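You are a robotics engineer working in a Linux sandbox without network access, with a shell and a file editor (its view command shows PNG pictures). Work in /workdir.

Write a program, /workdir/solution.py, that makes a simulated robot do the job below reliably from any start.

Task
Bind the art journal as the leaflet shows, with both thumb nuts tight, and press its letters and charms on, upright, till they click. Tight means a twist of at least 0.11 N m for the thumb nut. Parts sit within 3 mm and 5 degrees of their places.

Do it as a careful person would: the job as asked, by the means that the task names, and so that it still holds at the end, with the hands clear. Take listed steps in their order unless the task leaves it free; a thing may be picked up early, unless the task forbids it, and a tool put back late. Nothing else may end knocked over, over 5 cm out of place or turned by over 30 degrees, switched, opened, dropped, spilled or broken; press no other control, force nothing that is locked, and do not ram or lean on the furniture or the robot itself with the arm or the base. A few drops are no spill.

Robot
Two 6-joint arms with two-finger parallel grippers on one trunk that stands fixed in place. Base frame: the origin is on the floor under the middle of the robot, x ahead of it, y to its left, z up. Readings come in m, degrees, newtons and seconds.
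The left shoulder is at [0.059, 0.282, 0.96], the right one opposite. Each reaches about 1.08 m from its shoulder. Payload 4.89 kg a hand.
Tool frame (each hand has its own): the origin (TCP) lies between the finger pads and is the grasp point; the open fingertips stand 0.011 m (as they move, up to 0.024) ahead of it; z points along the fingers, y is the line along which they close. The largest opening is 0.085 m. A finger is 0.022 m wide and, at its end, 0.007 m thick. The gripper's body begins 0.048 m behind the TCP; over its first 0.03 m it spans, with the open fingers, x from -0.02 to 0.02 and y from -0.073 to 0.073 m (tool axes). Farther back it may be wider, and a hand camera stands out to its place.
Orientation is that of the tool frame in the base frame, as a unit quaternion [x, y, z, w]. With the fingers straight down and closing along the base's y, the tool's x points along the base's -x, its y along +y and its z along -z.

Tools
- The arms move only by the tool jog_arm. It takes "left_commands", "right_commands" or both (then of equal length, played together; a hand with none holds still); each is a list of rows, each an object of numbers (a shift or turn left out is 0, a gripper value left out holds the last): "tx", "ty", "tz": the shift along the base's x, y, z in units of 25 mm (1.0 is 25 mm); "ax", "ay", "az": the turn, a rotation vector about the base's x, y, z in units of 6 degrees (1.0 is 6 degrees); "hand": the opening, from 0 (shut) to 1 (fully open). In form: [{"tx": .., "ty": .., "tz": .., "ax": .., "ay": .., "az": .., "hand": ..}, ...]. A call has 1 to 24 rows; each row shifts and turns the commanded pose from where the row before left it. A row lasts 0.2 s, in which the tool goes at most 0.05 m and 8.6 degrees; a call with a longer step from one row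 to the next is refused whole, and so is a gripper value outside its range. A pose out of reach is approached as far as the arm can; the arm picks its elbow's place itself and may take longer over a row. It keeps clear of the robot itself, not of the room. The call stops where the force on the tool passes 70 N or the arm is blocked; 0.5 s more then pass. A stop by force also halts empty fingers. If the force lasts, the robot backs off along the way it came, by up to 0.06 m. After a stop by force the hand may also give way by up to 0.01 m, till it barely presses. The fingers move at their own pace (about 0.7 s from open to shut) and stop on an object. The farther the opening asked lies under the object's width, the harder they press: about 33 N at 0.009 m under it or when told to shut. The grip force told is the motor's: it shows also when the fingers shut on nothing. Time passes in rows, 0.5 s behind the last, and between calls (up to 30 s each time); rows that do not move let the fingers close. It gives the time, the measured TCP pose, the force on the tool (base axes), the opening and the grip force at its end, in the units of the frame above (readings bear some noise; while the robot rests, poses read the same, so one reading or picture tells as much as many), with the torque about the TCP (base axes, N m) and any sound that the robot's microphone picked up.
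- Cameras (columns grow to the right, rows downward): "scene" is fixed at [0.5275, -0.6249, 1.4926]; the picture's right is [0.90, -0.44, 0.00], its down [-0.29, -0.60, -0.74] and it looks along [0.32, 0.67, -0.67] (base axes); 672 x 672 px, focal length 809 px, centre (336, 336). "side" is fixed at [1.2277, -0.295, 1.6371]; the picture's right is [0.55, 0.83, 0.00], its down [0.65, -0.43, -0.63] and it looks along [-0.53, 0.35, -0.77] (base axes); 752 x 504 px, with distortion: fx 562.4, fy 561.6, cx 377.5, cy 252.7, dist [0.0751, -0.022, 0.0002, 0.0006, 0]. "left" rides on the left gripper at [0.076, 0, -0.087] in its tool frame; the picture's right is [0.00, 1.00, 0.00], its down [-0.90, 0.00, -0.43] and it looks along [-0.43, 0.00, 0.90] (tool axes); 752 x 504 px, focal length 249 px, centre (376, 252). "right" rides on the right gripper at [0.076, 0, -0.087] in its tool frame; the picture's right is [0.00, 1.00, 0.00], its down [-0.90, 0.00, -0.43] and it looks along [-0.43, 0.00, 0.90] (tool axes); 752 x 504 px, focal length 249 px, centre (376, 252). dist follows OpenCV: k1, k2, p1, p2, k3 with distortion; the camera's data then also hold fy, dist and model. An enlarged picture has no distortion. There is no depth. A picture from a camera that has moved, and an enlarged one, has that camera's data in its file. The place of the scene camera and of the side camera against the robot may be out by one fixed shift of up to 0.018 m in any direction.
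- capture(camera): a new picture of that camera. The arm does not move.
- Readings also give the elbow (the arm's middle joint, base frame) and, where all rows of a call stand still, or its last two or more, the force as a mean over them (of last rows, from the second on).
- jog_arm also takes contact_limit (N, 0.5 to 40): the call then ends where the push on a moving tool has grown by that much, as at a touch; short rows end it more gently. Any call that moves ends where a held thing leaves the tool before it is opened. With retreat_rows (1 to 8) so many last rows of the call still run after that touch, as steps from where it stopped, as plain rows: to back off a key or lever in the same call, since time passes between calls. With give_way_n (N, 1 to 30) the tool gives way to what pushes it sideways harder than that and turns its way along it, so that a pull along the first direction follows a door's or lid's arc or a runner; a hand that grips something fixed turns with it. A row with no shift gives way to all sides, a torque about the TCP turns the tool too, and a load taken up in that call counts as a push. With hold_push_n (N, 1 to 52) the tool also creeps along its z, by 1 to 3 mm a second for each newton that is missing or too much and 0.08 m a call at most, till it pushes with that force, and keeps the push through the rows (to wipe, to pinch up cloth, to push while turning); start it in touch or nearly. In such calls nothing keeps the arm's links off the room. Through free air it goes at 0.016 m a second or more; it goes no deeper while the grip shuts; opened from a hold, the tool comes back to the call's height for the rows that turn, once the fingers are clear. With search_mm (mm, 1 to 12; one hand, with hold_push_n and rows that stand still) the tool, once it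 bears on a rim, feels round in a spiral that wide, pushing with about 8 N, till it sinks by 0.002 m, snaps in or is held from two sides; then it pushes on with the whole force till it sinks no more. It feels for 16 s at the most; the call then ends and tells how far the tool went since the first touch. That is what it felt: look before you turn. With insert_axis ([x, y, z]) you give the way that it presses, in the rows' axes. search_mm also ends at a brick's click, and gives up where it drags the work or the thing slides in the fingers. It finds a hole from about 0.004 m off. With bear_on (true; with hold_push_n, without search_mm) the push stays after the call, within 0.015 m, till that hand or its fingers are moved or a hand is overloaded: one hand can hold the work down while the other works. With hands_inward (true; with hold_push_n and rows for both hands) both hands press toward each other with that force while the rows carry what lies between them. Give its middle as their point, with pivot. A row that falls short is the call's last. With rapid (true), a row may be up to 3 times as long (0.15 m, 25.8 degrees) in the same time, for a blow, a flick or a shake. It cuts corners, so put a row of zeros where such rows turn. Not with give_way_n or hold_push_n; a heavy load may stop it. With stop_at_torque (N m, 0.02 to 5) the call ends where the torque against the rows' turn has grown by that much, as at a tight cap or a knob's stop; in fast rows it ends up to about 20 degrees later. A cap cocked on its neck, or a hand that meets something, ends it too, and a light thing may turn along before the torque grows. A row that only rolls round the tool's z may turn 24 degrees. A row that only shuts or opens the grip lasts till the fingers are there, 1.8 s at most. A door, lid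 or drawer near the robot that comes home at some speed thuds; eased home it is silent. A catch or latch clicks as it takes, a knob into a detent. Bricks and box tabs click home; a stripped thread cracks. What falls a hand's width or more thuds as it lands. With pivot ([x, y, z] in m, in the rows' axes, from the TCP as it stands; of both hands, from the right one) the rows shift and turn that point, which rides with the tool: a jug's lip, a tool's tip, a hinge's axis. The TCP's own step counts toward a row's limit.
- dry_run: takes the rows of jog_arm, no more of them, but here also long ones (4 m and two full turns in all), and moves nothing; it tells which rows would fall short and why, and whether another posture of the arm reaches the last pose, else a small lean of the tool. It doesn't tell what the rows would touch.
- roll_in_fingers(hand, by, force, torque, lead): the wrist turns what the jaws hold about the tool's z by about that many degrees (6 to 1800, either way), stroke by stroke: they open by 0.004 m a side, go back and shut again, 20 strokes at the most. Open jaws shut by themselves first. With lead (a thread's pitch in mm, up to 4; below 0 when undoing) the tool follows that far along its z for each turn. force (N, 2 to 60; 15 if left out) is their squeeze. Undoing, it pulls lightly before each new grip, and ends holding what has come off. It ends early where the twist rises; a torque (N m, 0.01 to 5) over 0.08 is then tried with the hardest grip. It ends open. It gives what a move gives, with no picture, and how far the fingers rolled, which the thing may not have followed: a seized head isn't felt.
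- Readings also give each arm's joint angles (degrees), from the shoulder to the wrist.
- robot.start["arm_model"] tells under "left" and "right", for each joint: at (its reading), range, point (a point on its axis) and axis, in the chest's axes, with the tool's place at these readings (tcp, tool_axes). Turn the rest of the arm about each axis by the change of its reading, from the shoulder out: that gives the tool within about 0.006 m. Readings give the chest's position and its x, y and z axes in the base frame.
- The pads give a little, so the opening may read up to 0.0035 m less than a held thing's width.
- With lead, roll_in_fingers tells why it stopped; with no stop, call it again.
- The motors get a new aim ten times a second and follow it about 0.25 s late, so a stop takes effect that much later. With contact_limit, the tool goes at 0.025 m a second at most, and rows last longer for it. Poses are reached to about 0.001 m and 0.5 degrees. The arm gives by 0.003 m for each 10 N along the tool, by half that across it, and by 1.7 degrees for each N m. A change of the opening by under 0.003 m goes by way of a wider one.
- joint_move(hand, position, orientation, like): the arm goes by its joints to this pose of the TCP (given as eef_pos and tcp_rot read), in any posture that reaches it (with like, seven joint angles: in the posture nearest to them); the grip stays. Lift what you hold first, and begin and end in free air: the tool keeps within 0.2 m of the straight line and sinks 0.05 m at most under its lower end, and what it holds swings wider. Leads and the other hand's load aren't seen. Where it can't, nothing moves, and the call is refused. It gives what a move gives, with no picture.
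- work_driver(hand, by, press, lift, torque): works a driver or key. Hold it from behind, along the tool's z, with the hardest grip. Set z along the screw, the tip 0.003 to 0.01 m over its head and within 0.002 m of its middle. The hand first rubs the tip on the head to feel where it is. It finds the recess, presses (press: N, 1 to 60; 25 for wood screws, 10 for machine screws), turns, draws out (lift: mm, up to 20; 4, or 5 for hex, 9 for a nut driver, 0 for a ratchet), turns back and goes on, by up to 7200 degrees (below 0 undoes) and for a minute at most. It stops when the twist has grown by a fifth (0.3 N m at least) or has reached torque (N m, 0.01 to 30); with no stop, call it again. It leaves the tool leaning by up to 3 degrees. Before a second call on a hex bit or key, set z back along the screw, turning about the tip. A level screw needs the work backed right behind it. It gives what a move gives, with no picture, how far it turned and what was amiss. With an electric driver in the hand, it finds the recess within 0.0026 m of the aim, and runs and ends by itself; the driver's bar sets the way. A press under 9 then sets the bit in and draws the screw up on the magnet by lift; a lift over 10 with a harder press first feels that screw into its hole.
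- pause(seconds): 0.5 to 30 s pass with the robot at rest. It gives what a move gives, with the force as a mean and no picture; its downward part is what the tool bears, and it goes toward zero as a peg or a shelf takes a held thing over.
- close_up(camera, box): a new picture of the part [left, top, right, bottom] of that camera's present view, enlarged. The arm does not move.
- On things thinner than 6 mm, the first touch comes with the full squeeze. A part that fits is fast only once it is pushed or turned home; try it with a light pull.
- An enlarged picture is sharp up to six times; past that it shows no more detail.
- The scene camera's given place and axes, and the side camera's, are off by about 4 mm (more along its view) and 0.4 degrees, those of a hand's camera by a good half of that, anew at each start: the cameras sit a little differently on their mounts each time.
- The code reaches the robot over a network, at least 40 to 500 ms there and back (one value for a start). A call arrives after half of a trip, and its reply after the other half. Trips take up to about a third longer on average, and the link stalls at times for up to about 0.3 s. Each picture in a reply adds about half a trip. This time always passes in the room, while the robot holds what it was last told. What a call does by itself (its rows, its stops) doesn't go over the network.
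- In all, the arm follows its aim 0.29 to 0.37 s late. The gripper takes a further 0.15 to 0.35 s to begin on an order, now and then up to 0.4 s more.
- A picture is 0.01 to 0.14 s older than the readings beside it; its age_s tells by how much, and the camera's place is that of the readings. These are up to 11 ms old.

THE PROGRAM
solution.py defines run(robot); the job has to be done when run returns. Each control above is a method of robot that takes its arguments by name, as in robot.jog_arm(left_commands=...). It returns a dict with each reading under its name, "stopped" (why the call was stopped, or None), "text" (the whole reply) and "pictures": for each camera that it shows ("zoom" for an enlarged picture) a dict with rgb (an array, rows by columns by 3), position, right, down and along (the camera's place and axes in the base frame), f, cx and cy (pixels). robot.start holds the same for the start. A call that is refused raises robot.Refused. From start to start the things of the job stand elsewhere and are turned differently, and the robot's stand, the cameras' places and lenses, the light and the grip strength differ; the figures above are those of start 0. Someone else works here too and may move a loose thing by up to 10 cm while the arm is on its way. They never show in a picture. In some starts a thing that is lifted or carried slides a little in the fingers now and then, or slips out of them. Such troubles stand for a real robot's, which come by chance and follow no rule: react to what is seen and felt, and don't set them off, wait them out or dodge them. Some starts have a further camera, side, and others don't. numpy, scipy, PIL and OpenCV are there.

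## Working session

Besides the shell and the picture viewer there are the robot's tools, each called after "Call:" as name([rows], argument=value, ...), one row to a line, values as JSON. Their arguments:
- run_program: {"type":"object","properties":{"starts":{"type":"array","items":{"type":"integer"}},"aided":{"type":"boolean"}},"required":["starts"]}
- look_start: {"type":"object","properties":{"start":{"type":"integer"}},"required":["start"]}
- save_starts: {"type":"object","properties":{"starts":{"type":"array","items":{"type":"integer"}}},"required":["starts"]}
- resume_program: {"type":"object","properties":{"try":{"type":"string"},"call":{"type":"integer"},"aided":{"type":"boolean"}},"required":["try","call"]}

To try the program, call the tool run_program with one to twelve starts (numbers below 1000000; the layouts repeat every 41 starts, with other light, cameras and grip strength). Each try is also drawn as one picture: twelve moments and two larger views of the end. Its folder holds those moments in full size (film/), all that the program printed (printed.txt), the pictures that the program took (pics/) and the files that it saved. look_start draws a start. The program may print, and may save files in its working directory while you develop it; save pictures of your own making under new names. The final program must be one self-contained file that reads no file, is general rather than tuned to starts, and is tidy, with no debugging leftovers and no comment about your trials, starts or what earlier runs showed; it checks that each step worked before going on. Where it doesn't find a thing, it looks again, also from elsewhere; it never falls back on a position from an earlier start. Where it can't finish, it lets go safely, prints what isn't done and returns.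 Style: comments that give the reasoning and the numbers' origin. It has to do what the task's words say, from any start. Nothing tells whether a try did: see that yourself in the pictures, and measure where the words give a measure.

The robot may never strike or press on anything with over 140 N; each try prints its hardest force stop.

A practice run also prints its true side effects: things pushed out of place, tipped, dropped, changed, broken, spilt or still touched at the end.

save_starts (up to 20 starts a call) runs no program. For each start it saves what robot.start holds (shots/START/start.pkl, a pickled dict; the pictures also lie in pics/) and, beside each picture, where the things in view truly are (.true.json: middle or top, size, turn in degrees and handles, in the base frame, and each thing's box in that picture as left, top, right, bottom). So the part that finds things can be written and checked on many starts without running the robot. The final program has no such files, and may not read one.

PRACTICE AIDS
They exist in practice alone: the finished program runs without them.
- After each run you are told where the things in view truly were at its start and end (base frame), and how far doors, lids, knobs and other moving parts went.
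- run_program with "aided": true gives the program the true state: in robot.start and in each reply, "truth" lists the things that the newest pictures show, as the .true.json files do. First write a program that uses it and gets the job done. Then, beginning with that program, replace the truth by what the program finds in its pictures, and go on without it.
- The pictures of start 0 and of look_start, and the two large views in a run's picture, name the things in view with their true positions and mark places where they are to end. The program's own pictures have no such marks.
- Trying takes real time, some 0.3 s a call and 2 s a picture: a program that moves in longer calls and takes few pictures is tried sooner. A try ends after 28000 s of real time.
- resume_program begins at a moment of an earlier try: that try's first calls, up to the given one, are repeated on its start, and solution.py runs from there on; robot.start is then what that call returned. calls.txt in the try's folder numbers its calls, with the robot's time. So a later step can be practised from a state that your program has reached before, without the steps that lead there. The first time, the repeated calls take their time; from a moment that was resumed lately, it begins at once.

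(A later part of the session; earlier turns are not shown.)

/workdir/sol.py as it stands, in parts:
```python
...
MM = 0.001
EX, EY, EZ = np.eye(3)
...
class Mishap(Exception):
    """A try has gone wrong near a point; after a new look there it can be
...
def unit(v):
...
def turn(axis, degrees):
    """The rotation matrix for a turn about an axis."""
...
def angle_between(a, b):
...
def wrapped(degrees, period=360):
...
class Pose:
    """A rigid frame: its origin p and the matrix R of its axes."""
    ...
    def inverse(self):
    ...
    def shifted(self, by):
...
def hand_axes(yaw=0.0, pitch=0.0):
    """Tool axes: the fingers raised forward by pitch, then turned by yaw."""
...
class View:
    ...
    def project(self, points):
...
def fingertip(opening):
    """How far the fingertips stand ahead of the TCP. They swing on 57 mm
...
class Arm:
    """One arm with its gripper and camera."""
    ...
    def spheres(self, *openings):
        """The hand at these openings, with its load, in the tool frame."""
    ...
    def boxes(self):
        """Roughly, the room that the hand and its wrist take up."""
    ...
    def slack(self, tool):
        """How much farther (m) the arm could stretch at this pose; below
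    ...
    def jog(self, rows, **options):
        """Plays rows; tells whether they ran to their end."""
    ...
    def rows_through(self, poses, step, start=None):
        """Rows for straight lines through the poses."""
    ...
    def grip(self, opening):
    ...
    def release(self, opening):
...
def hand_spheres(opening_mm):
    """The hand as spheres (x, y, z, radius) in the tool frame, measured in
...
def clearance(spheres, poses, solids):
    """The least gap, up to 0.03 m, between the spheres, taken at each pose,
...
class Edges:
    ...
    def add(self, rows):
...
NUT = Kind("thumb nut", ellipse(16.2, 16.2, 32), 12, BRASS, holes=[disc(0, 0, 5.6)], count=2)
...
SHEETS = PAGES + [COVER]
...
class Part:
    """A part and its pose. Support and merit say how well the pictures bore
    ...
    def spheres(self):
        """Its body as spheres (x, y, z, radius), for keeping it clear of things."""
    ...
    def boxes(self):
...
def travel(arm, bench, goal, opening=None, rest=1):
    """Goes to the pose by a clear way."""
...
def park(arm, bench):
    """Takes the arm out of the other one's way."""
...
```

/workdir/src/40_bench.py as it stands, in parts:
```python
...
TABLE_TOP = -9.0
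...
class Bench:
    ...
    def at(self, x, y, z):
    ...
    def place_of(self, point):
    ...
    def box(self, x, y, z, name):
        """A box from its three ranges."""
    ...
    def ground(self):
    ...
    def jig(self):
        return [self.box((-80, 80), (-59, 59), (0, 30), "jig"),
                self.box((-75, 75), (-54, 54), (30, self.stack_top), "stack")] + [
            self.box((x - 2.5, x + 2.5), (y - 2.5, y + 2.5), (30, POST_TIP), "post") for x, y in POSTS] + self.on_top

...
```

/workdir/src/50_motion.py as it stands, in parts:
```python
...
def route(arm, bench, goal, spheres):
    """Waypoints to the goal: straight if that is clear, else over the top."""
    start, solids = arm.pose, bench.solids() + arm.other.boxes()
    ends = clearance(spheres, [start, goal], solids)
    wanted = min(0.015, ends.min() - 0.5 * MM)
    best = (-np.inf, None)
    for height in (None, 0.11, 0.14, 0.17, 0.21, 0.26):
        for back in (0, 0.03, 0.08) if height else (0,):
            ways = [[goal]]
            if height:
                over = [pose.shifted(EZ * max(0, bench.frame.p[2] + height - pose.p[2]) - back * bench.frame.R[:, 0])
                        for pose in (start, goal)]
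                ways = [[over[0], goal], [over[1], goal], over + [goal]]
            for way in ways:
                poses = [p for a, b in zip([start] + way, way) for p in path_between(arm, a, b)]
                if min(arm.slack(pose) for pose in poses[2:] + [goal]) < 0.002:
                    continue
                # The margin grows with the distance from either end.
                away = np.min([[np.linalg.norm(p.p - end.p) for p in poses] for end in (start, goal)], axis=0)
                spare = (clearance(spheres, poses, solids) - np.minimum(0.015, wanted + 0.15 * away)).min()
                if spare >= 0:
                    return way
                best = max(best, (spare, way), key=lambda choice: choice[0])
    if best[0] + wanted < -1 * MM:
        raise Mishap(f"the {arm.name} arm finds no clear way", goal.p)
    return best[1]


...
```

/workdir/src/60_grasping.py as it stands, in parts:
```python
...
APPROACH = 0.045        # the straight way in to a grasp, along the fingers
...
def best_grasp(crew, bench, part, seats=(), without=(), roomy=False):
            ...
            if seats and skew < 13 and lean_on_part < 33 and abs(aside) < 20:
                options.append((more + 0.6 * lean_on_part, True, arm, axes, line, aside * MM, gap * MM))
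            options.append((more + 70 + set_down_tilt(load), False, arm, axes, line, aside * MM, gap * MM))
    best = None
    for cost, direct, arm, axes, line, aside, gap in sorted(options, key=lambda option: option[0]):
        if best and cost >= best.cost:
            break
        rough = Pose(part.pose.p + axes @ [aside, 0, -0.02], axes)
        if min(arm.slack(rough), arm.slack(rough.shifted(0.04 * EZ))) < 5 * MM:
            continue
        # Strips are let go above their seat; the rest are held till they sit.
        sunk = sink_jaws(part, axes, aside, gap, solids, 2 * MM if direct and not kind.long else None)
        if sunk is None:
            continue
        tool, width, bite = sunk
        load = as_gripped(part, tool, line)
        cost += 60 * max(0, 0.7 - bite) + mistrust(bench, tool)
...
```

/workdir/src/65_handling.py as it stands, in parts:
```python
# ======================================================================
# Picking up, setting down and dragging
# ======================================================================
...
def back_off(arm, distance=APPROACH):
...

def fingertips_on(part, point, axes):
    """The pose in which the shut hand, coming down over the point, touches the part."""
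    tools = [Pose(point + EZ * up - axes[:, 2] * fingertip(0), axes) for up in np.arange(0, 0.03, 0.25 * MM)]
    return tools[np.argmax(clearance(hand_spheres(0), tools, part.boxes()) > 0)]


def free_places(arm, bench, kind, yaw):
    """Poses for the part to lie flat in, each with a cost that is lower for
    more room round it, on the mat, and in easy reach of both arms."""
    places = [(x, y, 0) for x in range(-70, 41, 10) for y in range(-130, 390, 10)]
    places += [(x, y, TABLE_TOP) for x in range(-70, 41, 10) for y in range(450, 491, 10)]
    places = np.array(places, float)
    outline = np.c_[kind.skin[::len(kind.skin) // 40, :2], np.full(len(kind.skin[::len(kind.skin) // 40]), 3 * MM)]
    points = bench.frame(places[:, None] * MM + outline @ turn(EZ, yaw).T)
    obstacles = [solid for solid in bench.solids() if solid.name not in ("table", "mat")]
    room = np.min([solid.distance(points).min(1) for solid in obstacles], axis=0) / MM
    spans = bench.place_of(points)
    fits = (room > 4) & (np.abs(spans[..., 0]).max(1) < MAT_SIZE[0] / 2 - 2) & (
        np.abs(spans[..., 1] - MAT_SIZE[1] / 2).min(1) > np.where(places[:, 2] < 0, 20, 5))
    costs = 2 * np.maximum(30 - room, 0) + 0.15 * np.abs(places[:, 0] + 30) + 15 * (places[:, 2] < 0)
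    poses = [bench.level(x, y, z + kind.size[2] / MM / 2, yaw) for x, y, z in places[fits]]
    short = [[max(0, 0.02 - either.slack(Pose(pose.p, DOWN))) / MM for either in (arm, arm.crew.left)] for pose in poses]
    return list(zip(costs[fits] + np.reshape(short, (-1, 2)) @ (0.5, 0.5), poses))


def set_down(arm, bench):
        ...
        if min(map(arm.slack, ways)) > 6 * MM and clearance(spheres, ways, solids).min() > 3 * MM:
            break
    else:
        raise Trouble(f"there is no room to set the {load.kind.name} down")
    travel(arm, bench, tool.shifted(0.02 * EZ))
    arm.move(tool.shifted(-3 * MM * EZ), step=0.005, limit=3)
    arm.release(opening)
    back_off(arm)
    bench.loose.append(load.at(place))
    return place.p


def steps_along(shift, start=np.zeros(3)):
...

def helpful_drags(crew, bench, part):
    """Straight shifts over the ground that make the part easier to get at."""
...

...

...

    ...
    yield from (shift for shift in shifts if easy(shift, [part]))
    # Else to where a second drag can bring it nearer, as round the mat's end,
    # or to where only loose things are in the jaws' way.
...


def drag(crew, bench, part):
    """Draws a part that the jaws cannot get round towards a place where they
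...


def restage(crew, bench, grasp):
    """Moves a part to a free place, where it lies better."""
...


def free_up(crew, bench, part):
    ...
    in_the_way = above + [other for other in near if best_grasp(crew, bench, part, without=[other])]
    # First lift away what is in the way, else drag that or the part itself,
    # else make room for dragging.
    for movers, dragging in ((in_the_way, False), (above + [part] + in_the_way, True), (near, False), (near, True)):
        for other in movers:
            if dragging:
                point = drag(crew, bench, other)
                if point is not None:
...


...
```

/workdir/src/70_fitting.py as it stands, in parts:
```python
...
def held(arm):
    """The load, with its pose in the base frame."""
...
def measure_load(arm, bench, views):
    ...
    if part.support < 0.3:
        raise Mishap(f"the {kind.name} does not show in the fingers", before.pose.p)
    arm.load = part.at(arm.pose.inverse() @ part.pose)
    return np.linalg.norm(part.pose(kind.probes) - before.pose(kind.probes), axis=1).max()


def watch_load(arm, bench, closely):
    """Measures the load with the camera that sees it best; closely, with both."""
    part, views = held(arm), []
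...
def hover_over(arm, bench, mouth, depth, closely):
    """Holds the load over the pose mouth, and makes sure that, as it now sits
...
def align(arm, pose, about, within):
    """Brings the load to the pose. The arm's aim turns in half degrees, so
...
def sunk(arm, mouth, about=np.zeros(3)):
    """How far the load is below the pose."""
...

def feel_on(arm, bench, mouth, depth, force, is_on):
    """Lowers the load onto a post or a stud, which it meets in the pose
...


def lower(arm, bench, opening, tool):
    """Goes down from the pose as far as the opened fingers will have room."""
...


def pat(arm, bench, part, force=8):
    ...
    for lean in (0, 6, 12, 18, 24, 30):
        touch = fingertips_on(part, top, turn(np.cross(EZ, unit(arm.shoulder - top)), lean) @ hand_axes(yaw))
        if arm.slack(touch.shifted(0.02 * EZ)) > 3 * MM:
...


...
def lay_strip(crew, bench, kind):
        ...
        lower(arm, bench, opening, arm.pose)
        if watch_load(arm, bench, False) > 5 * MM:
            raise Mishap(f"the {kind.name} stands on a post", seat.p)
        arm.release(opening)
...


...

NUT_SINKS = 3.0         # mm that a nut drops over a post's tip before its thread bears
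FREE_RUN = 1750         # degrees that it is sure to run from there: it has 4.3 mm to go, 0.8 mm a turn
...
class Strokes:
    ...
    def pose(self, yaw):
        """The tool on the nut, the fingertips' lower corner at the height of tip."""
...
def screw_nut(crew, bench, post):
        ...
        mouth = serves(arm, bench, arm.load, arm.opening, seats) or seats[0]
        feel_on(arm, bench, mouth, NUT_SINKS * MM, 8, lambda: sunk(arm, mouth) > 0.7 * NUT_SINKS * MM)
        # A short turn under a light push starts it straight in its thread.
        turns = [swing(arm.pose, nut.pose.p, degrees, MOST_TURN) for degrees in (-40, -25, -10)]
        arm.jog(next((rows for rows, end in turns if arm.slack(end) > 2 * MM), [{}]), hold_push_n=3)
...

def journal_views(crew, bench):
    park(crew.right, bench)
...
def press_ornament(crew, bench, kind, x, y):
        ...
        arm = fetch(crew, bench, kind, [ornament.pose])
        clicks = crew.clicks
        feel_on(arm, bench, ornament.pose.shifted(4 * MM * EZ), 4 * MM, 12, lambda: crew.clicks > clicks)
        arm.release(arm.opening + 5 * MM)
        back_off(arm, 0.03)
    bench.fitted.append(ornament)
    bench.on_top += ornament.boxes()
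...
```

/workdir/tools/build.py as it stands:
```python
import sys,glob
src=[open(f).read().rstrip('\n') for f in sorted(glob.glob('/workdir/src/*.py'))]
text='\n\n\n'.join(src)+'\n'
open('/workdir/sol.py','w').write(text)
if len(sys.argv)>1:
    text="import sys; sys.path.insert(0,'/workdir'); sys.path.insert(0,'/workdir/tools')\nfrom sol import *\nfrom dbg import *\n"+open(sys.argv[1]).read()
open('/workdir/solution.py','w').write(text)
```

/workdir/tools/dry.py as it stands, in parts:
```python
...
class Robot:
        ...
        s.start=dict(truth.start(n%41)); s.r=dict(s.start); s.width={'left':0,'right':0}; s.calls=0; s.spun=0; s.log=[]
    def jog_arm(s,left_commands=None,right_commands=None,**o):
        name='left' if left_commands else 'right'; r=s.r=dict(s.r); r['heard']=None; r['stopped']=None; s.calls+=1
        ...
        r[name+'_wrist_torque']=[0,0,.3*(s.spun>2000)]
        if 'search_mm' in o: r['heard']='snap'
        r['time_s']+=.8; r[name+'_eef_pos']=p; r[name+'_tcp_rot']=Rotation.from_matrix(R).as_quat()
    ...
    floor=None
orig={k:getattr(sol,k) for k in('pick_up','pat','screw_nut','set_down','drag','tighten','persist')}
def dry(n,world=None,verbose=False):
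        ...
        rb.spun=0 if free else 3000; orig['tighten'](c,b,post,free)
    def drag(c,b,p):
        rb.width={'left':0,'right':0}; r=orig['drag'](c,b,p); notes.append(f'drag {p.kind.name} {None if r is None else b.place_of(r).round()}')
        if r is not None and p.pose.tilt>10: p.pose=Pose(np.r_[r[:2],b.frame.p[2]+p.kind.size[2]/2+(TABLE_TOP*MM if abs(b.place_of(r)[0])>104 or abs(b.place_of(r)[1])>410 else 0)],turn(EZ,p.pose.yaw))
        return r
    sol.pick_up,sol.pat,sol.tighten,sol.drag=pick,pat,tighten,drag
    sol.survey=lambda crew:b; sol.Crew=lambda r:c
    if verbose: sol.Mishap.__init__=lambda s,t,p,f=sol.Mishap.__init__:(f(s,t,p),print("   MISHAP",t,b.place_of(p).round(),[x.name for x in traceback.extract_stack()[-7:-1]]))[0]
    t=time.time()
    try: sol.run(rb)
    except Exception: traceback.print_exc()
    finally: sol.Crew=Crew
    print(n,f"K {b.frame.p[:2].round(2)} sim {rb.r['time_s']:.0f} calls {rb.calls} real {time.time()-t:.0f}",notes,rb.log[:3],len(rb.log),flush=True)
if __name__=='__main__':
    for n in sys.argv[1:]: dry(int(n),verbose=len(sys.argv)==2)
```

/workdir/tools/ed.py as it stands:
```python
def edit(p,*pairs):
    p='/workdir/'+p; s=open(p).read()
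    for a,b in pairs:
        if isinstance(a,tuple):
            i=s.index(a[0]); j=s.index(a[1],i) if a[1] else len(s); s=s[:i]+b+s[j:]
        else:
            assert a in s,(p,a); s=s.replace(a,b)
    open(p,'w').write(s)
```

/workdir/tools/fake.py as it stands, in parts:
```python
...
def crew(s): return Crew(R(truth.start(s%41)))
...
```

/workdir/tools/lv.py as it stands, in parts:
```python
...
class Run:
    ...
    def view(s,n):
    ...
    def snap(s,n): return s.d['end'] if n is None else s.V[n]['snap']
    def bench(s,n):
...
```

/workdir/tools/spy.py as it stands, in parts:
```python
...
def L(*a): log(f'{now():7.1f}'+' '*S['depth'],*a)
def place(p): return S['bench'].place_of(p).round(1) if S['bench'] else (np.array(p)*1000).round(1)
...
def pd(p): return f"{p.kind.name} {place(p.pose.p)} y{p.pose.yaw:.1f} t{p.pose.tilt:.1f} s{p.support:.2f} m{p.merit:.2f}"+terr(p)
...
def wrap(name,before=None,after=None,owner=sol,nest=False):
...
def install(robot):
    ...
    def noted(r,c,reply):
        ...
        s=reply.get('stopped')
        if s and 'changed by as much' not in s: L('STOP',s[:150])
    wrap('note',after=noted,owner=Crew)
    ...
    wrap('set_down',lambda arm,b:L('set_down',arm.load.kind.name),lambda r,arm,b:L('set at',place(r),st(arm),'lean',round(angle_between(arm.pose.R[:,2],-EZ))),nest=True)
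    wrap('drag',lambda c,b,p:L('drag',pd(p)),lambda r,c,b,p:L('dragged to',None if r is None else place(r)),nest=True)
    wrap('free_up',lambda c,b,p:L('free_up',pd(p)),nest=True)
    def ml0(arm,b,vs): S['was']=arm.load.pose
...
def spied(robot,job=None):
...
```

```bash
cd /workdir; sed -n '/^def search(/,$p' src/48_finder.py; sed -n '/^def measure(/,/^def best_starts/p' src/48_finder.py | head -90
```

```text
def search(kind, scans, ranking, spots, bench):
    """Adds to the bench the missing parts of the kind that show at the spots,
    tried in the ranking's order. Dim finds count only if no plain ones come."""
    def accept(part):
        if bench.missing(kind) and part.has_room(bench.solids()):
            bench.loose.append(part)
            for scan in scans:
                scan.cover(part)
            return True
        return False

    misses = []
    while bench.missing(kind) and len(misses) < 10:
        for other in bench.loose:
            spots = spots[other.boxes()[0].distance(spots) > 2 * MM]
        spots = ranking(kind, scans, spots)
        if not len(spots):
            break
        # The likeliest spot is somewhere on the part; its middle is near.
        near = spots[np.linalg.norm(spots - spots[0], axis=1) < 0.55 * kind.size.max()]
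        near = near[::max(1, len(near) // 120)] if kind.long else near[:40]
        starts = best_starts(kind, showing(scans, spots[0]), near)
        part = settle(kind, showing(scans, starts[0](kind.probes)) or scans[:4], starts, bench.solids())
        if not (part.plain_to_see and accept(part)):
            misses.append(part)
            spots = spots[np.min([np.linalg.norm(spots - bad, axis=1) for bad in (spots[0], part.pose.p)], axis=0) > 0.02]
    for part in sorted(misses, key=lambda part: -part.support - part.merit):
        if part.sure:
            accept(part)
def measure(kind, pose, scans, solids, leeway=None, frame=Pose()):
    """The part with its pose refined on the edges."""
    fit = fit_edges(kind.edges, pose, [scan.view for scan in scans], (2, 1.3, 0.9, 0.7), leeway, solids, frame)
    value = merit(kind, scans, fit.pose.p[None], fit.pose.R[None])[0]
    lines = fit.count / (len(scans) * kind.edge_share * len(kind.edges.table))
    return Part(kind, fit.pose, fit.support, value, value + (fit.support - 0.35) * lines)


def settle(kind, scans, poses, solids):
    """The best part that can be made of some rough poses."""
    def best_of(poses, *parts):
        return max([measure(kind, pose, scans, solids) for pose in poses] + list(parts),
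                   key=lambda part: part.rank + part.has_room(solids))

    poses = climb(kind, scans, poses, 4, 1)[:2]
    # The outline alone fits in several ways; the print or the holes decide.
    part = best_of(climb(kind, scans, [alike for pose in poses for alike in kind.lookalikes(pose)], 2, 0.4))
    if part.merit > 0.15 and not (part.plain_to_see and part.has_room(solids)):
        # Most likely it rests squarely on one of its faces.
        heading = math.degrees(math.atan2(part.pose.R[1, 0], part.pose.R[0, 0]))
        resting = [climb(kind, scans, [Pose(part.pose.p, turn(EZ, heading + yaw) @ face) for yaw in range(0, 360, 30)],
                         4, 0.5, np.array([1, 1, 1, 0, 0, 1]), Pose(R=face.T))[0] for face in kind.faces()]
        part = best_of(resting, part)
    # A strip has the bar's outline, but is lighter.
    if kind is BAR and merit(STRIP, scans, part.pose.p[None], part.pose.R[None])[0] > part.merit + 0.12:
        return Part(kind, part.pose, 0, 0)
    if kind.plain and part.pose.tilt > 90:
        part.pose = part.pose @ Pose(R=turn(EX, 180))
    return levelled(part, scans, solids)


def levelled(part, scans, solids):
    """A slight tilt is hard to tell, and most parts lie level on something.
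    Gives the part so laid, unless the pictures speak against it."""
    kind = part.kind
    if part.pose.tilt < 12:
        pose = Pose(part.pose.p, turn(EZ, part.pose.yaw))
        above = pose(kind.skin * (0.9, 0.9, 0)) + 4 * MM * EZ
        sink = min(solid.met_at(above, -EZ).min() for solid in solids) - 4.2 * MM - kind.size[2] / 2
        for drop, free in ((sink, 0.01), (0, 5)):
            if -5 * MM < drop < 3.2 * MM:
                level = measure(kind, pose.shifted(-drop * EZ), scans, solids, (5, 5, free, 0.01, 0.01, 10))
                if level.support > part.support - 0.07:
                    return level
    return part


def showing(scans, points, share=0.3):
    """The scans in which that share of the points shows: the four sharpest."""
    points = np.reshape(points, (-1, 3))
    shares = [scan.locate(scan.view.pose.local(points).T)[2].mean() for scan in scans]
    return [scan for shown, scan in sorted(zip(shares, scans), key=lambda pair: np.linalg.norm(
        pair[1].view.pose.p - points.mean(0)) / (0.5 + pair[0])) if shown > share][:4]


def likely_places(kind, scans, spots):
    """The spots round which the pictures hold the kind's colours in about the
    right shares, the likeliest first."""
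    facing = np.maximum(kind.normals @ USUAL_SIGHT, 0) * kind.areas
    colours = sorted({colour for colour, _ in kind.palette})
    shares = np.bincount([colours.index(kind.palette[ink][0]) for ink in kind.inks], facing) / kind.area
    # Only colours that stand out from the ground say anything.
    marks = [np.r_[np.maximum(likeness(colour) - likeness(MAT), 0), 0].astype(np.float32) for colour in colours]
    telling = np.sqrt(shares) * [mark.max() ** 4 for mark in marks]
    total, seen = np.zeros(len(spots)), np.zeros(len(spots))
    for scan in scans:
        local = scan.view.pose.local(spots)
        v, u, shows = scan.locate(local.T)
        if shows.any():
            size = (max(1, round(0.4 * kind.size[:2].min() * scan.view.f / np.median(local[shows, 2]))),) * 2
            # The jig and the rails have the colour of some parts.
            trust = 0.4 + 0.6 * np.kron(sum(scan.grounds), np.ones((Scan.COARSE // 2,) * 2, np.float32))
            found = np.array([cv2.blur(mark[scan.shades[::2, ::2]] * trust, size)[v[shows] // 2, u[shows] // 2] for mark in marks])
            total[shows] += telling @ np.minimum(found / (0.7 * shares[:, None] + 1e-6), 1) / telling.sum()
            seen += shows
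    likely = total / (seen + 0.5)
    order = np.argsort(-likely)
    return spots[order[likely[order] > 0.25]]


def odd_places(kind, scans, spots):
    """The spots at which two or more pictures show something on the bare
    ground, whatever its colour."""
    total, seen = np.zeros(len(spots)), np.zeros(len(spots))
    for scan in scans:
        local = scan.view.pose.local(spots)
        v, u, shows = scan.locate(local.T)
        if shows.any():
            size = (max(1, round(12 * MM * scan.view.f / np.median(local[shows, 2]) / Scan.COARSE)),) * 2
            total[shows] += cv2.blur(scan.odd(), size)[v[shows] // Scan.COARSE, u[shows] // Scan.COARSE]
```

```bash
cd /workdir; grep -n "NUT" -B1 -A3 src/45_kinds.py | head -30; sed -n '/^class Kind/,/def lookalikes/p' src/45_kinds.py | head -70; cat > /tmp/t3.py <<'E'
import sys; sys.path[:0]=['/workdir/tools']
from lv import *
ims=[]
for run,n in (('021_start3',99),('021_start3',116),('021_start12',86),('021_start3',100)):
    r=Run(run); v=r.view(n); sn=r.snap(n); tool=v.hands[0][0] if v.arm=='left' else v.hands[1][0]
    t=min((t for t in r.V[n]['truth'] if 'nut' in t['name']),key=lambda t:np.linalg.norm(np.array(t['centre'])-tool.p))
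    ld=tool@sn['loads']['left'][1]; print((np.array(t['centre'])-ld.p)*1000,t.get('size'))
    im=v.rgb[...,::-1].copy()
    for c,col in ((np.array(t['centre']),(0,0,255)),):
        for z in (-6,6):
            a=np.radians(np.arange(0,360,6)); P=c+np.c_[8*np.cos(a),8*np.sin(a),0*a+z]*MM
            for p in v.project(P): cv2.circle(im,tuple(np.round(p).astype(int)),1,col,-1)
    p=v.project(c).astype(int); h=170 if v.arm=='left' else 70
    im=cv2.copyMakeBorder(im,200,200,200,200,0)[p[1]+200-h:p[1]+200+h,p[0]+200-h:p[0]+200+h]; ims.append(cv2.resize(im,(380,380)))
cv2.imwrite('/tmp/a.png',np.hstack(ims))
E
python3 /tmp/t3.py
```

```text
8-WHITE, CREAM, SKY = (224, 224, 224), (224, 211, 173), (203, 224, 235)
9:TAN, FUR, WALNUT, BRASS = (183, 144, 110), (173, 129, 85), (108, 84, 68), (175, 133, 52)
10-BLUE, RED, ROSE, GREEN, YELLOW = (72, 100, 164), (173, 76, 76), (193, 72, 78), (85, 150, 95), (220, 185, 80)
11-USUAL_SIGHT = unit([0.3, 0.2, 1])
12-
--
139-STRIP = Kind("spacer strip", rectangle(150, 18), 4.4, TAN, holes=POST_HOLES, count=5)
140:BAR = Kind("spine bar", rectangle(150, 18), 7, WALNUT, holes=POST_HOLES)
141:NUT = Kind("thumb nut", ellipse(16.2, 16.2, 32), 12, BRASS, holes=[disc(0, 0, 5.6)], count=2)
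142-LETTER_D = Kind("letter D", rectangle(22, 20), 10, BLUE, prints=D_PRINT, count=2)
143-LETTER_A = Kind("letter A", rectangle(22, 20), 10, RED, prints=A_PRINT)
144-BOOKS = Kind("books charm", rectangle(20, 26), 10, TAN, CREAM,
--
160-# Those with colours of their own come first, as what is found hides the rest.
161:SMALL_KINDS = [LETTER_D, LETTER_A, HEART, BAR, STRIP, BEAR, BOOKS, NUT]
class Kind:
    """A sort of part: a flat prism with a print on its face. Its frame lies
    in its middle, with z out of the face and x to the head of the print. A
    part without a print is the same either way up and either way round."""

    def __init__(self, name, outline, height, body, face=None, prints=(), holes=(), count=1, lined=True):
        self.name, self.count, self.outline = name, count, outline
        self.size = np.r_[np.ptp(outline, axis=0), height] * MM
        self.oval = len(outline) > 4
        self.round = self.oval and abs(self.size[0] - self.size[1]) < MM
        self.plain, self.long = not prints, self.size[0] > 0.06
        self.relief = []      # boxes, in its frame, of what stands on its face
        spacing = 3 if self.long else 1.5
        self.edges = Edges().prism(outline, -height / 2, height / 2, spacing)
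        for shape, side in itertools.product(holes, (1, -1)):
            self.edges.rim(shape, side * height / 2, side * EZ)
        for shape, ink in prints if lined else ():
            lines = Edges().rim(shape, height / 2, EZ, spacing).table
            # Shapes of one colour that overlap have no line between them.
            kin = [other for other, same in prints if same == ink and other is not shape]
            self.edges.add([line for line in lines if not any(within(other, line[:2] / MM) for other in kin)])
        self.edge_share = len(self.edges.facing(USUAL_SIGHT)[0]) / len(self.edges.table)
        # Probes: points on the surface, with their normals, the area that
        # each stands for and the colour that belongs there.
        probes, area = [], cv2.contourArea(np.float32(outline))
        for side, number in ((1, 80 if prints else 30), (-1, 30)):
            pitch = math.sqrt(area / number)
            grid = (np.linspace(-0.5, 0.5, 2 * max(2, round(n / pitch)) + 1)[1::2] * n for n in self.size[:2] / MM)
            points = [point for point in itertools.product(*grid) if within(outline, point)]
            for point in points:
                inks = [ink for shape, ink in prints if within(shape, point)]
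                colour = body if side < 0 else inks[-1] if inks else face or body
                amid = side > 0 and lined and bool(prints) and within(0.75 * outline, point)
                if colour and not any(within(shape, point) for shape in holes):
                    probes.append(((*point, side * height / 2), side * EZ, area / len(points), (colour, amid)))
        ring = np.vstack([outline, outline[:1]])
        along = np.r_[0, np.cumsum(np.linalg.norm(np.diff(ring, axis=0), axis=1))]
        for at in (np.arange(20) + 0.5) * along[-1] / 20:
            a, b = ring[np.searchsorted(along, at) - 1:][:2]
            point = [np.interp(at, along, ring[:, k]) for k in (0, 1)]
            probes.append(((*point, 0), (*unit(b - a)[::-1] * (1, -1), 0), along[-1] / 20 * height, (body, False)))
        points, self.normals, self.areas, colours = zip(*probes)
        self.probes, self.normals, self.areas = np.array(points) * MM, np.array(self.normals), np.array(self.areas)
        self.area = np.maximum(self.normals @ USUAL_SIGHT, 0) @ self.areas
        self.palette = sorted(set(colours))
        self.inks = np.array([self.palette.index(colour) for colour in colours])
        # Its skin: points all over it, closest where fingers meet its sides.
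        rim = np.c_[[np.interp(np.arange(0, along[-1], 2.0), along, ring[:, k]) for k in (0, 1)]].T
        self.skin = np.vstack([np.c_[np.vstack([rim, outline]), np.full(len(rim) + len(outline), z)] * MM
                               for z in np.linspace(-height / 2, height / 2, 5)] + [self.probes])
        # Its core: a ring of points 1.5 mm inside it, where no other thing can be.
        self.core = np.c_[rim * (1 - 3 * MM / self.size[:2]), np.zeros(len(rim))] * MM

    def faces(self):
        """The ways in which it can rest."""
        return [turn(EX, 0), turn(EX, 90)] + [turn(EX, -90), turn(EY, 90), turn(EY, -90), turn(EX, 180)] * (not self.plain)

    def turnings(self):
        """Orientations to begin a search from: on each face, at many yaws."""
        if self.long:
            return np.array([turn(EZ, yaw) @ turn(EX, roll) for roll in (0, 45, 90, -45) for yaw in range(0, 180, 6)])
        return np.array([turn(EZ, yaw) @ face for face in self.faces() for yaw in range(0, 180 if self.plain else 360, 15)])

    def lookalikes(self, pose):
[ 0.21427332 -0.21852465  0.74664065] [0.019, 0.019, 0.012]
[-0.18952086  0.40204825 -0.03648776] [0.019, 0.019, 0.012]
[-0.07771097  0.16099327  0.16768152] [0.019, 0.019, 0.012]
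[ 1.91839653 -0.19070771 -1.61608696] [0.019, 0.019, 0.012]
```

View /tmp/a.png

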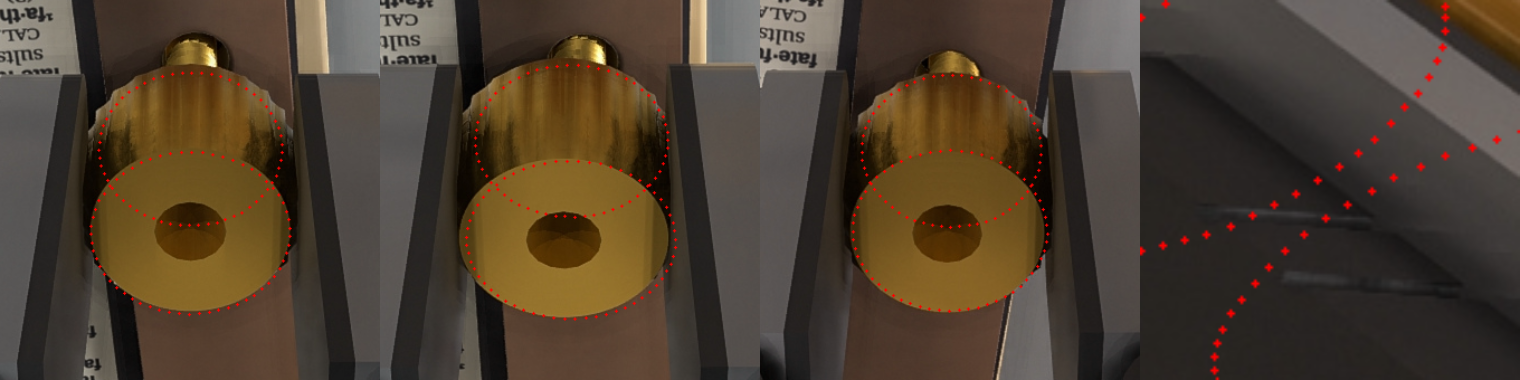

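```bash
cd /workdir; cat > /tmp/e1.py <<'E'
import sys; sys.path[:0]=['/workdir/tools']
from ed import edit
edit('src/40_bench.py',
('''        return [self.box((-80, 80), (-59, 59), (0, 30), "jig"),
                self.box((-75, 75), (-54, 54), (30, self.stack_top), "stack")] + [''',
'''        # The journal has some play in the jig, and so have the sheets on the posts.
        return [self.box((-80, 80), (-59, 59), (0, 30), "jig"),
                self.box((-77.5, 77.5), (-56, 56), (30, self.stack_top), "stack")] + ['''))
edit('src/70_fitting.py',
('''        raise Mishap(f"the {kind.name} does not show in the fingers", before.pose.p)
''','''        raise Mishap(f"the {kind.name} does not show in the fingers", before.pose.p)
    # Its knurls make a nut seem up to 4 mm nearer than it is, so unless it has
    # plainly slid, the grasp tells more.
    if (kind is NUT and np.linalg.norm(part.pose.p - before.pose.p) < 4.5 * MM
            and angle_between(part.pose.R[:, 2], before.pose.R[:, 2]) < 6):
        return 0.0
'''),
(('def feel_on(','def lower('),'''def feel_on(arm, bench, mouth, depth, force, is_on, closely=False):
    """Lowers the load onto a post or a stud, which it meets in the pose
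    mouth. Unless is_on says that it went on, it feels round for the hole."""
    hover_over(arm, bench, mouth, depth, closely)
    align(arm, mouth.shifted(3 * MM * EZ), np.zeros(3), 0.8 * MM)
    arm.move(arm.pose.shifted(-(depth + 7 * MM) * EZ), step=0.003, limit=3)
    if not is_on():
        arm.jog([{}] * 2, hold_push_n=force, search_mm=3.5, insert_axis=[0, 0, -1])


def lower('''),
('''        if watch_load(arm, bench, False) > 5 * MM:
''','''        # An end that stood on a post would by now have turned it in the fingers.
        watch_load(arm, bench, False)
        if abs(held(arm).pose.R[2, 0]) > math.sin(math.radians(4.5)):
'''),
('NUT_SINKS = 3.0         # mm that a nut drops over a post\'s tip before its thread bears','NUT_SINKS = 2.5 * MM    # how far a nut drops over a post\'s tip before its thread bears'),
('''        feel_on(arm, bench, mouth, NUT_SINKS * MM, 8, lambda: sunk(arm, mouth) > 0.7 * NUT_SINKS * MM)
        # A short turn under a light push starts it straight in its thread.
''','''        feel_on(arm, bench, mouth, NUT_SINKS, 8, lambda: sunk(arm, mouth) > 0.7 * NUT_SINKS)
        if sunk(arm, mouth) > 2.2 * NUT_SINKS:
            raise Mishap("the thumb nut misses the post", mouth.p)
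        # From here on it is never pulled: a thread that had caught would lift
        # the journal out of the jig. A short turn under a light push starts it.
'''),
('''        clicks = crew.clicks
        feel_on(arm, bench, ornament.pose.shifted(4 * MM * EZ), 4 * MM, 12, lambda: crew.clicks > clicks)
        arm.release(arm.opening + 5 * MM)
        back_off(arm, 0.03)
''','''        mouth, clicks = ornament.pose.shifted(STUD_HEIGHT * EZ), crew.clicks
        for attempt in range(4):
            feel_on(arm, bench, mouth, STUD_HEIGHT, 12, lambda: crew.clicks > clicks, closely=attempt > 0)
            if crew.clicks == clicks and sunk(arm, mouth) > 0.4 * STUD_HEIGHT:
                arm.jog([{}] * 6, hold_push_n=20)
            # What is down on the cover is not pulled at, lest the journal come along.
            if crew.clicks > clicks or sunk(arm, mouth) > 0.75 * STUD_HEIGHT:
                arm.release(arm.opening + 5 * MM)
                back_off(arm, 0.03)
                break
            arm.move(arm.pose.shifted(0.015 * EZ))
        if crew.clicks == clicks:
            raise Mishap(f"the {kind.name} does not click on", mouth.p)
'''),
('''def journal_views(crew, bench):''','''STUD_HEIGHT = 4 * MM


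def journal_views(crew, bench):'''),
('touch = fingertips_on(part, top, turn(','touch = fingertips_on(part.boxes(), top, turn('))
edit('src/65_handling.py',
(('def fingertips_on(','def free_places('),'''def fingertips_on(solids, point, axes):
    """The pose in which the shut hand, coming down on the point, meets the solids."""
    tools = [Pose(point + EZ * up - axes[:, 2] * fingertip(0), axes) for up in np.arange(0, 0.04, 0.25 * MM)]
    return tools[np.argmax(clearance(hand_spheres(0), tools, solids) > 0)]


def free_places('''),
('''    bench.loose.append(load.at(place))
''',''),
(('def drag(crew, bench, part):','def restage('),'''def shoves(crew, bench, part, shift):
    """Ways for a shut hand to give the part the shift: the arm, the pose in
    which the fingertips come down, their stroke, and whether they push it from
    behind. Else they draw it by friction, and slip by up to half the way."""
    solids, way = bench.solids(part), unit(shift)
    rear = ((part.pose(part.kind.skin) - part.pose.p) @ way).min()
    # A push on a corner would only turn it.
    square = part.kind.round or abs(wrapped(math.degrees(math.atan2(way[1], way[0])) - part.pose.yaw, 90)) < 6
    for behind, aside, lean, yaw, arm in itertools.product(
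            (True, False) if square else (False,), (0, 4, -4), (0, 10, 20, 30), (0, 180, 90, 270), (crew.left, crew.right)):
        point = part.pose.p + way * (rear - 0.016 if behind else 0) + np.cross(EZ, way) * aside * MM - 0.015 * EZ
        axes = turn(np.cross(EZ, unit(arm.shoulder - point)), lean) @ hand_axes(part.pose.yaw + yaw)
        tool, stroke = fingertips_on(bench.ground() if behind else part.boxes(), point, axes), shift
        path = [tool.shifted(step.p + 1.2 * MM * EZ) for step in steps_along(shift + 0.016 * way)]
        if min(map(arm.slack, path)) < 6 * MM or clearance(hand_spheres(0), path, solids).min() < MM:
            continue
        if behind:
            gaps = clearance(hand_spheres(0), path[:6], part.boxes())
            if gaps[0] < 3 * MM or gaps.min() > -MM:
                continue
            stroke = shift + way * gaps[0]
        yield arm, tool, stroke, behind


def slide(crew, bench, part):
    """Slides a part that the jaws cannot get round towards a place where they
    can. Gives that place, or None if there is no way."""
    choices = ((shift, *shove) for shift in helpful_shifts(crew, bench, part) for shove in shoves(crew, bench, part, shift))
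    shift, arm, tool, stroke, behind = next(choices, (None,) * 5)
    if arm is None:
        return None
    park(arm.other, bench)
    travel(arm, bench, tool.shifted(0.035 * EZ), opening=0, rest=2)
    arm.move(tool.shifted(-4 * MM * EZ), step=0.005, limit=4)
    bench.loose.remove(part)
    if behind and (arm.pose.p - tool.p)[2] < 2.5 * MM:
        arm.move(arm.pose.shifted(1.2 * MM * EZ), arm.pose.shifted(1.2 * MM * EZ + stroke), step=0.005, limit=5)
    elif not behind:
        arm.jog([{}] * 5, hold_push_n=6)
        # Slowly at first, so that the fingers follow as it slips off what it leans on.
        arm.jog(arm.rows_through([arm.pose.shifted(0.016 * unit(stroke))], 0.0015), hold_push_n=6)
        arm.jog(arm.rows_through([arm.pose.shifted(stroke - 0.008 * unit(stroke))], 0.01), hold_push_n=6)
    arm.move(arm.pose.shifted(-3 * MM * unit(stroke) * behind), arm.pose.shifted(0.04 * EZ))
    return part.pose.p + shift


def restage('''),
('def helpful_drags(','def helpful_shifts('),
('# Else to where a second drag can bring it nearer','# Else to where a second shift can bring it nearer'),
('# Picking up, setting down and dragging','# Picking up, setting down and sliding'),
('''    # First lift away what is in the way, else drag that or the part itself,
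    # else make room for dragging.
    for movers, dragging in''','''    # First lift away what is in the way, else slide that or the part itself,
    # else make room for sliding.
    for movers, sliding in'''),
('''            if dragging:
                point = drag(crew, bench, other)''','''            if sliding:
                point = slide(crew, bench, other)'''))
edit('tools/spy.py',("wrap('drag',lambda c,b,p:L('drag',pd(p)),lambda r,c,b,p:L('dragged to'","wrap('slide',lambda c,b,p:L('slide',pd(p)),lambda r,c,b,p:L('slid to'"),
("    wrap('free_up'","""    sh=sol.shoves
    def shoves(c,b,p,shift):
        for x in sh(c,b,p,shift): L('shove',x[0].name,place(x[1].p),(x[2]*1000).round(),'behind' if x[3] else 'on top','lean',round(angle_between(x[1].R[:,2],-EZ))); yield x
    sol.shoves=shoves
    wrap('free_up'"""),
("if s and 'changed by as much' not in s: L('STOP',s[:150])","if s and 'changed by as much' not in s: L('STOP',s[s.find(':')+1:].split(';')[0][:150])"))
edit('tools/dry.py',
("'set_down','drag',","'set_down','slide','free_places',"),
(("    def drag(c,b,p):","    sol.survey="),'''    def drag(c,b,p):
        rb.width={'left':0,'right':0}; sh=sol.shoves; how=[]
        def shoves(*a):
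            for x in sh(*a): how.append(x[3]); yield x
        sol.shoves=shoves; fl=rb.floor
        mv=Arm.move
        def move(a,*ps,**k):
            if k.get('limit')==4: ps=(ps[0].shifted(.004*EZ),)
            return mv(a,*ps,**k)
        Arm.move=move
        try: r=orig['slide'](c,b,p)
        finally: sol.shoves=sh; Arm.move=mv
        notes.append(f'{"push" if how and how[-1] else "drag"} {p.kind.name} {None if r is None else b.place_of(r).round()}')
        if r is not None:
            p.pose=Pose(r,p.pose.R); b.loose.append(p)
            off=abs(b.place_of(r)[0])>104 or abs(b.place_of(r)[1])>410
            if p.pose.tilt>10 or abs(b.place_of(r)[1])>480: p.pose=Pose(np.r_[r[:2],b.frame.p[2]+p.kind.size[2]/2+TABLE_TOP*MM*off],turn(EZ,p.pose.yaw))
        return r
    def set_down(arm,b):
        load=arm.load; rel=arm.release; at=[]
        arm.release=lambda o:(at.append(held(arm)),rel(o))
        try: r=orig['set_down'](arm,b)
        finally: del arm.release
        b.loose.append(Part(load.kind,Pose(r,turn(EZ,at[0].pose.yaw if at[0].pose.tilt<90 else (at[0].pose@Pose(R=turn(EX,180))).yaw)),.9,.7)); return r
    sol.pick_up,sol.pat,sol.tighten,sol.slide,sol.set_down=pick,pat,tighten,drag,set_down
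    sol.sunk=lambda *a:.004
    sol.survey='''),
("sol.sunk=lambda *a:.004","sol.sunk=lambda *a:.0041"))
E
python3 /tmp/e1.py; sed -i "s/if 'search_mm' in o: r\['heard'\]='snap'/if 'hold_push_n' in o: r['heard']='snap'/" tools/dry.py; python3 tools/build.py >/dev/null; (OMP_NUM_THREADS=1 python3 tools/dry.py 3 18 12 5 2>&1 | grep -v "^The j") & OMP_NUM_THREADS=1 python3 tools/dry.py 22 19 11 21 2>&1  > /tmp/d21; wait; grep -v "^The j" /tmp/d21
```

```text
Traceback (most recent call last):
  File "/workdir/tools/dry.py", line 3, in <module>
    import sol, fake, truth, numpy as np
  File "/workdir/sol.py", line 1919
    def free_places(def free_places(arm, bench, kind, yaw):
                    ^^^
SyntaxError: invalid syntax
Traceback (most recent call last):
  File "/workdir/tools/dry.py", line 3, in <module>
    import sol, fake, truth, numpy as np
  File "/workdir/sol.py", line 1919
    def free_places(def free_places(arm, bench, kind, yaw):
                    ^^^
SyntaxError: invalid syntax
```

```bash
cd /workdir; cat tools/ed.py | tail -12; sed -i 's/def free_places(def free_places(/def free_places(/; s/def restage(def restage(/def restage(/' src/65_handling.py; sed -i 's/def lower(def lower(/def lower(/' src/70_fitting.py; sed -i 's/sol.survey=    sol.survey=/sol.survey=/' tools/dry.py; python3 tools/build.py >/dev/null; (OMP_NUM_THREADS=1 python3 tools/dry.py 3 18 12 5 2>&1 | grep -v "^The j") & OMP_NUM_THREADS=1 python3 tools/dry.py 22 19 11 21 2>&1  > /tmp/d21; wait; grep -v "^The j" /tmp/d21
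```

```text
def edit(p,*pairs):
    p='/workdir/'+p; s=open(p).read()
    for a,b in pairs:
        if isinstance(a,tuple):
            i=s.index(a[0]); j=s.index(a[1],i) if a[1] else len(s); s=s[:i]+b+s[j:]
        else:
            assert a in s,(p,a); s=s.replace(a,b)
    open(p,'w').write(s)
3 K [ 0.76 -0.04] sim 743 calls 328 real 42 ['push spacer strip [-114.  409.   -7.]', 'restage spine bar'] [] 0
Trying again: the left arm finds no clear way.
18 K [0.91 0.01] sim 936 calls 406 real 64 ['restage letter D', 'drag spacer strip [126. 518.  -2.]', 'drag spacer strip [ 83. 560.  -7.]', 'restage spacer strip', 'nut lean 20 span 100', 'restage letter D', 'restage letter D', 'restage heart charm'] [] 0
12 K [0.76 0.06] sim 745 calls 336 real 42 ['drag spacer strip None', 'restage letter A', 'drag spacer strip None', 'restage thumb nut', 'drag spacer strip [-109.  368.   -1.]', 'restage spacer strip'] [] 0
Stopped: no thumb nut can be found. Not done: the far thumb nut, tightening the near thumb nut again, measuring the cover's studs, the letter D, the letter A, the letter D, the books charm, the heart charm, the bear charm, the last check.
5 K [0.86 0.01] sim 570 calls 259 real 21 ['drag spacer strip [111. 365.  -3.]', 'restage spacer strip'] [] 0
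22 K [0.71 0.01] sim 732 calls 323 real 97 ['drag spine bar [ 92. 175.   3.]', 'restage spacer strip'] [] 0
19 K [0.86 0.01] sim 876 calls 374 real 46 ['restage spacer strip', 'push spine bar [-18. -96.   4.]', 'restage spine bar', 'nut lean 12 span 150', 'restage letter A', 'restage heart charm'] [] 0
11 K [0.76 0.11] sim 715 calls 321 real 36 ['drag spacer strip [138. 317.  -3.]', 'restage spine bar'] [] 0
Trying again: the left arm finds no clear way.
21 K [ 0.86 -0.04] sim 859 calls 364 real 49 ['nut lean 16 span 120', 'restage letter A', 'restage heart charm'] [] 0
```

```bash
cd /workdir; cat > /tmp/e1.py <<'E'
import sys; sys.path[:0]=['/workdir/tools']
from ed import edit
edit('src/65_handling.py',
(('    choices = ((shift, *shove)','    park(arm.other, bench)\n    travel(arm, bench, tool.shifted(0.035'),
'''    choices = ((shift, *shove) for shift in helpful_shifts(crew, bench, part)
               for shove in itertools.islice(shoves(crew, bench, part, shift), 1))
    choices = list(itertools.islice(choices, 5))
    if not choices:
        return None
    shift, arm, tool, stroke, behind = min(choices, key=lambda choice: np.linalg.norm(choice[0]) * (1 if choice[-1] else 4))
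'''))
edit('src/60_grasping.py',
('if min(arm.slack(rough), arm.slack(rough.shifted(0.04 * EZ))) < 5 * MM:','if min(arm.slack(rough.shifted(shift)) for shift in (0, 0.04 * EZ, -APPROACH * axes[:, 2])) < 5 * MM:'))
edit('tools/spy.py',(("    sh=sol.shoves","    wrap('free_up'"),""))
edit('tools/dry.py',("sh=sol.shoves; how=[]\n        def shoves(*a):\n            for x in sh(*a): how.append(x[3]); yield x\n        sol.shoves=shoves; fl=rb.floor","how=[]"),
("            if k.get('limit')==4:","            how.append(k.get('limit'))\n            if k.get('limit')==4:"),("sol.shoves=sh; ",""),("how and how[-1]","5 in how"))
E
python3 /tmp/e1.py;  python3 tools/build.py >/dev/null; (OMP_NUM_THREADS=1 python3 tools/dry.py 18 12 5 2>&1 | grep -v "^The j") & OMP_NUM_THREADS=1 python3 tools/dry.py 21 2>&1  > /tmp/d21;  wait; grep -B1 -A2 MISHAP /tmp/d21; tail -1 /tmp/d21
```

```text
18 K [0.91 0.01] sim 906 calls 390 real 70 ['restage letter D', 'push spacer strip [169. 514.  -2.]', 'drag spacer strip [ 69. 514.  -7.]', 'nut lean 20 span 100', 'restage letter D', 'restage heart charm'] [] 0
12 K [0.76 0.06] sim 745 calls 336 real 48 ['drag spacer strip None', 'restage letter A', 'drag spacer strip None', 'restage thumb nut', 'drag spacer strip [-110.  368.   -1.]', 'restage spacer strip'] [] 0
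Stopped: no thumb nut can be found. Not done: the far thumb nut, tightening the near thumb nut again, measuring the cover's studs, the letter D, the letter A, the letter D, the books charm, the heart charm, the bear charm, the last check.
5 K [0.86 0.01] sim 570 calls 259 real 26 ['drag spacer strip [111. 365.  -3.]', 'restage spacer strip'] [] 0
  thumb nut [49.8 72.1  6. ] y129 t0 s0.81 m0.66 l D c30 yaw-75 lean10 o26 in[-3.   0.  22.7]
   MISHAP the left arm finds no clear way [-47.  43. 118.] ['persist', 'screw_nut', 'feel_on', 'hover_over', 'travel', 'route']
Trying again: the left arm finds no clear way.
  thumb nut [-30. 170.   6.] y-135 t0 s0.90 m0.70 l D c0 yaw0 lean0 o26 in[ 0.   0.  20.3]
21 K [ 0.86 -0.04] sim 859 calls 364 real 51 ['nut lean 16 span 120', 'restage letter A', 'restage heart charm'] [] 0
```

```bash
cd /workdir; sed -i 's/for back in (0, 0.03, 0.08) if height else (0,):/for back in (0, 0.03, 0.08, 0.15) if height else (0,):/' src/50_motion.py; sed -i 's/(0, 4, -4), (0, 10, 20, 30), (0, 180, 90, 270)/(0, 4, -4), range(0, 41, 10), (0, 180, 90, 270)/' src/65_handling.py
cat > exp/drops.py <<'E'
import spy, os, sol
def run(robot):
    n=int(os.getcwd().split('start')[-1]); F=[.15,.35,.55,.75,.95,.45]; done=set(); ho=sol.hover_over
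    def hover_over(arm,bench,mouth,depth,closely):
        k=arm.load.kind
        if k in SHEETS and k not in done:
            done.add(k); f=F[(SHEETS.index(k)+n)%6]
            goal=mouth.shifted(6*MM*EZ)@arm.load.pose.inverse(); way=route(arm,bench,goal,arm.spheres())
            rows=arm.rows_through(way,.04); m=max(1,round(f*len(rows))); spy.L('INJECT',k.name,f,m,len(rows))
            arm.jog(rows[:m],give_way_n=30); spy.L('drop at',spy.place(held(arm).pose.p),held(arm).pose.R.round(2).tolist())
            arm.robot.jog_arm(**{arm.name+'_commands':[{'hand':.22},{}]})
            arm.robot.jog_arm(**{arm.name+'_commands':rows[m:] or [{}]},give_way_n=30)
            arm.grip(0)
        return ho(arm,bench,mouth,depth,closely)
    sol.hover_over=hover_over
    spy.spied(robot)
E
python3 tools/build.py exp/drops.py; (OMP_NUM_THREADS=1 python3 tools/dry.py 18  2>&1 | grep -v "^The j") & OMP_NUM_THREADS=1 python3 tools/dry.py 21 2>&1  > /tmp/d21;  wait; tail -1 /tmp/d21
```

```text
  letter D [-95.1  -2.2   5. ] y54 t0 s0.85 m0.61 l restage c119 yaw9 lean0 o40 in[-3.  0. 22.]
  pink page [   0.3 -251.    54.1] y0 t91 s0.34 m0.46 r D c0 yaw1 lean74 o22 in[ 9.8 -2.  77.1]
  spacer strip [-39.  232.1   2.2] y163 t0 s0.91 m0.87 l D c27 yaw-17 lean5 o28 in[18.  -0.  25.1]
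  yellow page [   0.2 -340.9   54.3] y0 t91 s0.34 m0.38 r D c0 yaw1 lean74 o22 in[ 9.8 -2.  77.1]
  spacer strip [ 42.  325.   10.2] y90 t0 s0.72 m0.77 l D c20 yaw90 lean10 o28 in[-0.   0.  19.1]
  green page [   0.5 -160.2   54.4] y-0 t90 s0.35 m0.39 r D c0 yaw-0 lean74 o22 in[ 9.8 -2.  77.1]
  spacer strip [  5.2 374.8   9.3] y91 t6 s0.83 m0.80 l D c20 yaw-89 lean0 o28 in[-18.    0.   23.2]
  blue page [   1.3 -385.6   52.9] y-0 t91 s0.56 m0.31 r D c0 yaw1 lean74 o22 in[ 9.8 -2.  77.1]
  spacer strip [-87.2 423.6   5.4] y104 t10 s0.77 m0.75 l D c15 yaw-76 lean3 o28 in[ 0.   0.  19.3]
  purple page [   0.3 -294.7   54.8] y0 t91 s0.44 m0.45 r D c0 yaw1 lean75 o22 in[ 9.8 -2.  77.1]
  spacer strip [ 70.5 533.   -6.8] y79 t0 s0.71 m0.78 l D c38 yaw79 lean10 o28 in[-0.   0.  24.1]
  front cover [   0.3 -204.7   54. ] y0 t90 s0.63 m0.46 r D c0 yaw0 lean74 o22 in[ 6.8  0.  87.6]
  spine bar [  0.1 105.9  11.5] y-0 t0 s0.91 m0.80 l D c19 yaw0 lean8 o29 in[-18.    0.   19.4]
  thumb nut [-26.   69.9   6. ] y-87 t0 s0.84 m0.73 l D c21 yaw-90 lean0 o26 in[-6.   0.  20.3]
  thumb nut [-52.9 300.    6. ] y102 t0 s0.81 m0.61 l D c26 yaw0 lean15 o26 in[ 0.   0.  23.1]
  letter D [-40. 160.   5.] y45 t0 s0.90 m0.70 l D c5 yaw-45 lean0 o32 in[ 0.  0. 21.]
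  letter A [  7.3 191.1   5. ] y94 t0 s0.88 m0.58 l D c15 yaw4 lean5 o32 in[ 3.   0.  21.7]
  letter D [-115.6  225.8    2. ] y176 t91 s0.76 m0.33 l restage c117 yaw-5 lean22 o30 in[-3.   0.  15.8]
  letter D [-30. 220.   5.] y180 t0 s0.90 m0.70 l D c35 yaw90 lean10 o32 in[ 3.   0.  22.4]
  books charm [-95.  -44.9   5. ] y4 t0 s0.87 m0.50 r D c54 yaw4 lean22 o36 in[-0.  0. 25.]
  heart charm [-100.9   75.9    5. ] y106 t0 s0.87 m0.70 l restage c70 yaw0 lean0 o32 in[ 0.   0.  19.5]
  heart charm [-30. 160.   5.] y90 t0 s0.90 m0.70 l D c52 yaw45 lean22 o32 in[ 3.  0. 24.]
  bear charm [ 67.3 166.    5. ] y4 t0 s0.83 m0.58 l D c32 yaw4 lean15 o50 in[ 0.   0.  22.2]
18 K [0.91 0.01] sim 911 calls 389 real 70 ['restage letter D', 'push spacer strip [169. 514.  -2.]', 'push spacer strip [ 71. 533.  -7.]', 'nut lean 20 span 100', 'restage letter D', 'restage heart charm'] [] 0
21 K [ 0.86 -0.04] sim 860 calls 364 real 52 ['nut lean 16 span 120', 'restage letter A', 'restage heart charm'] [] 0
```

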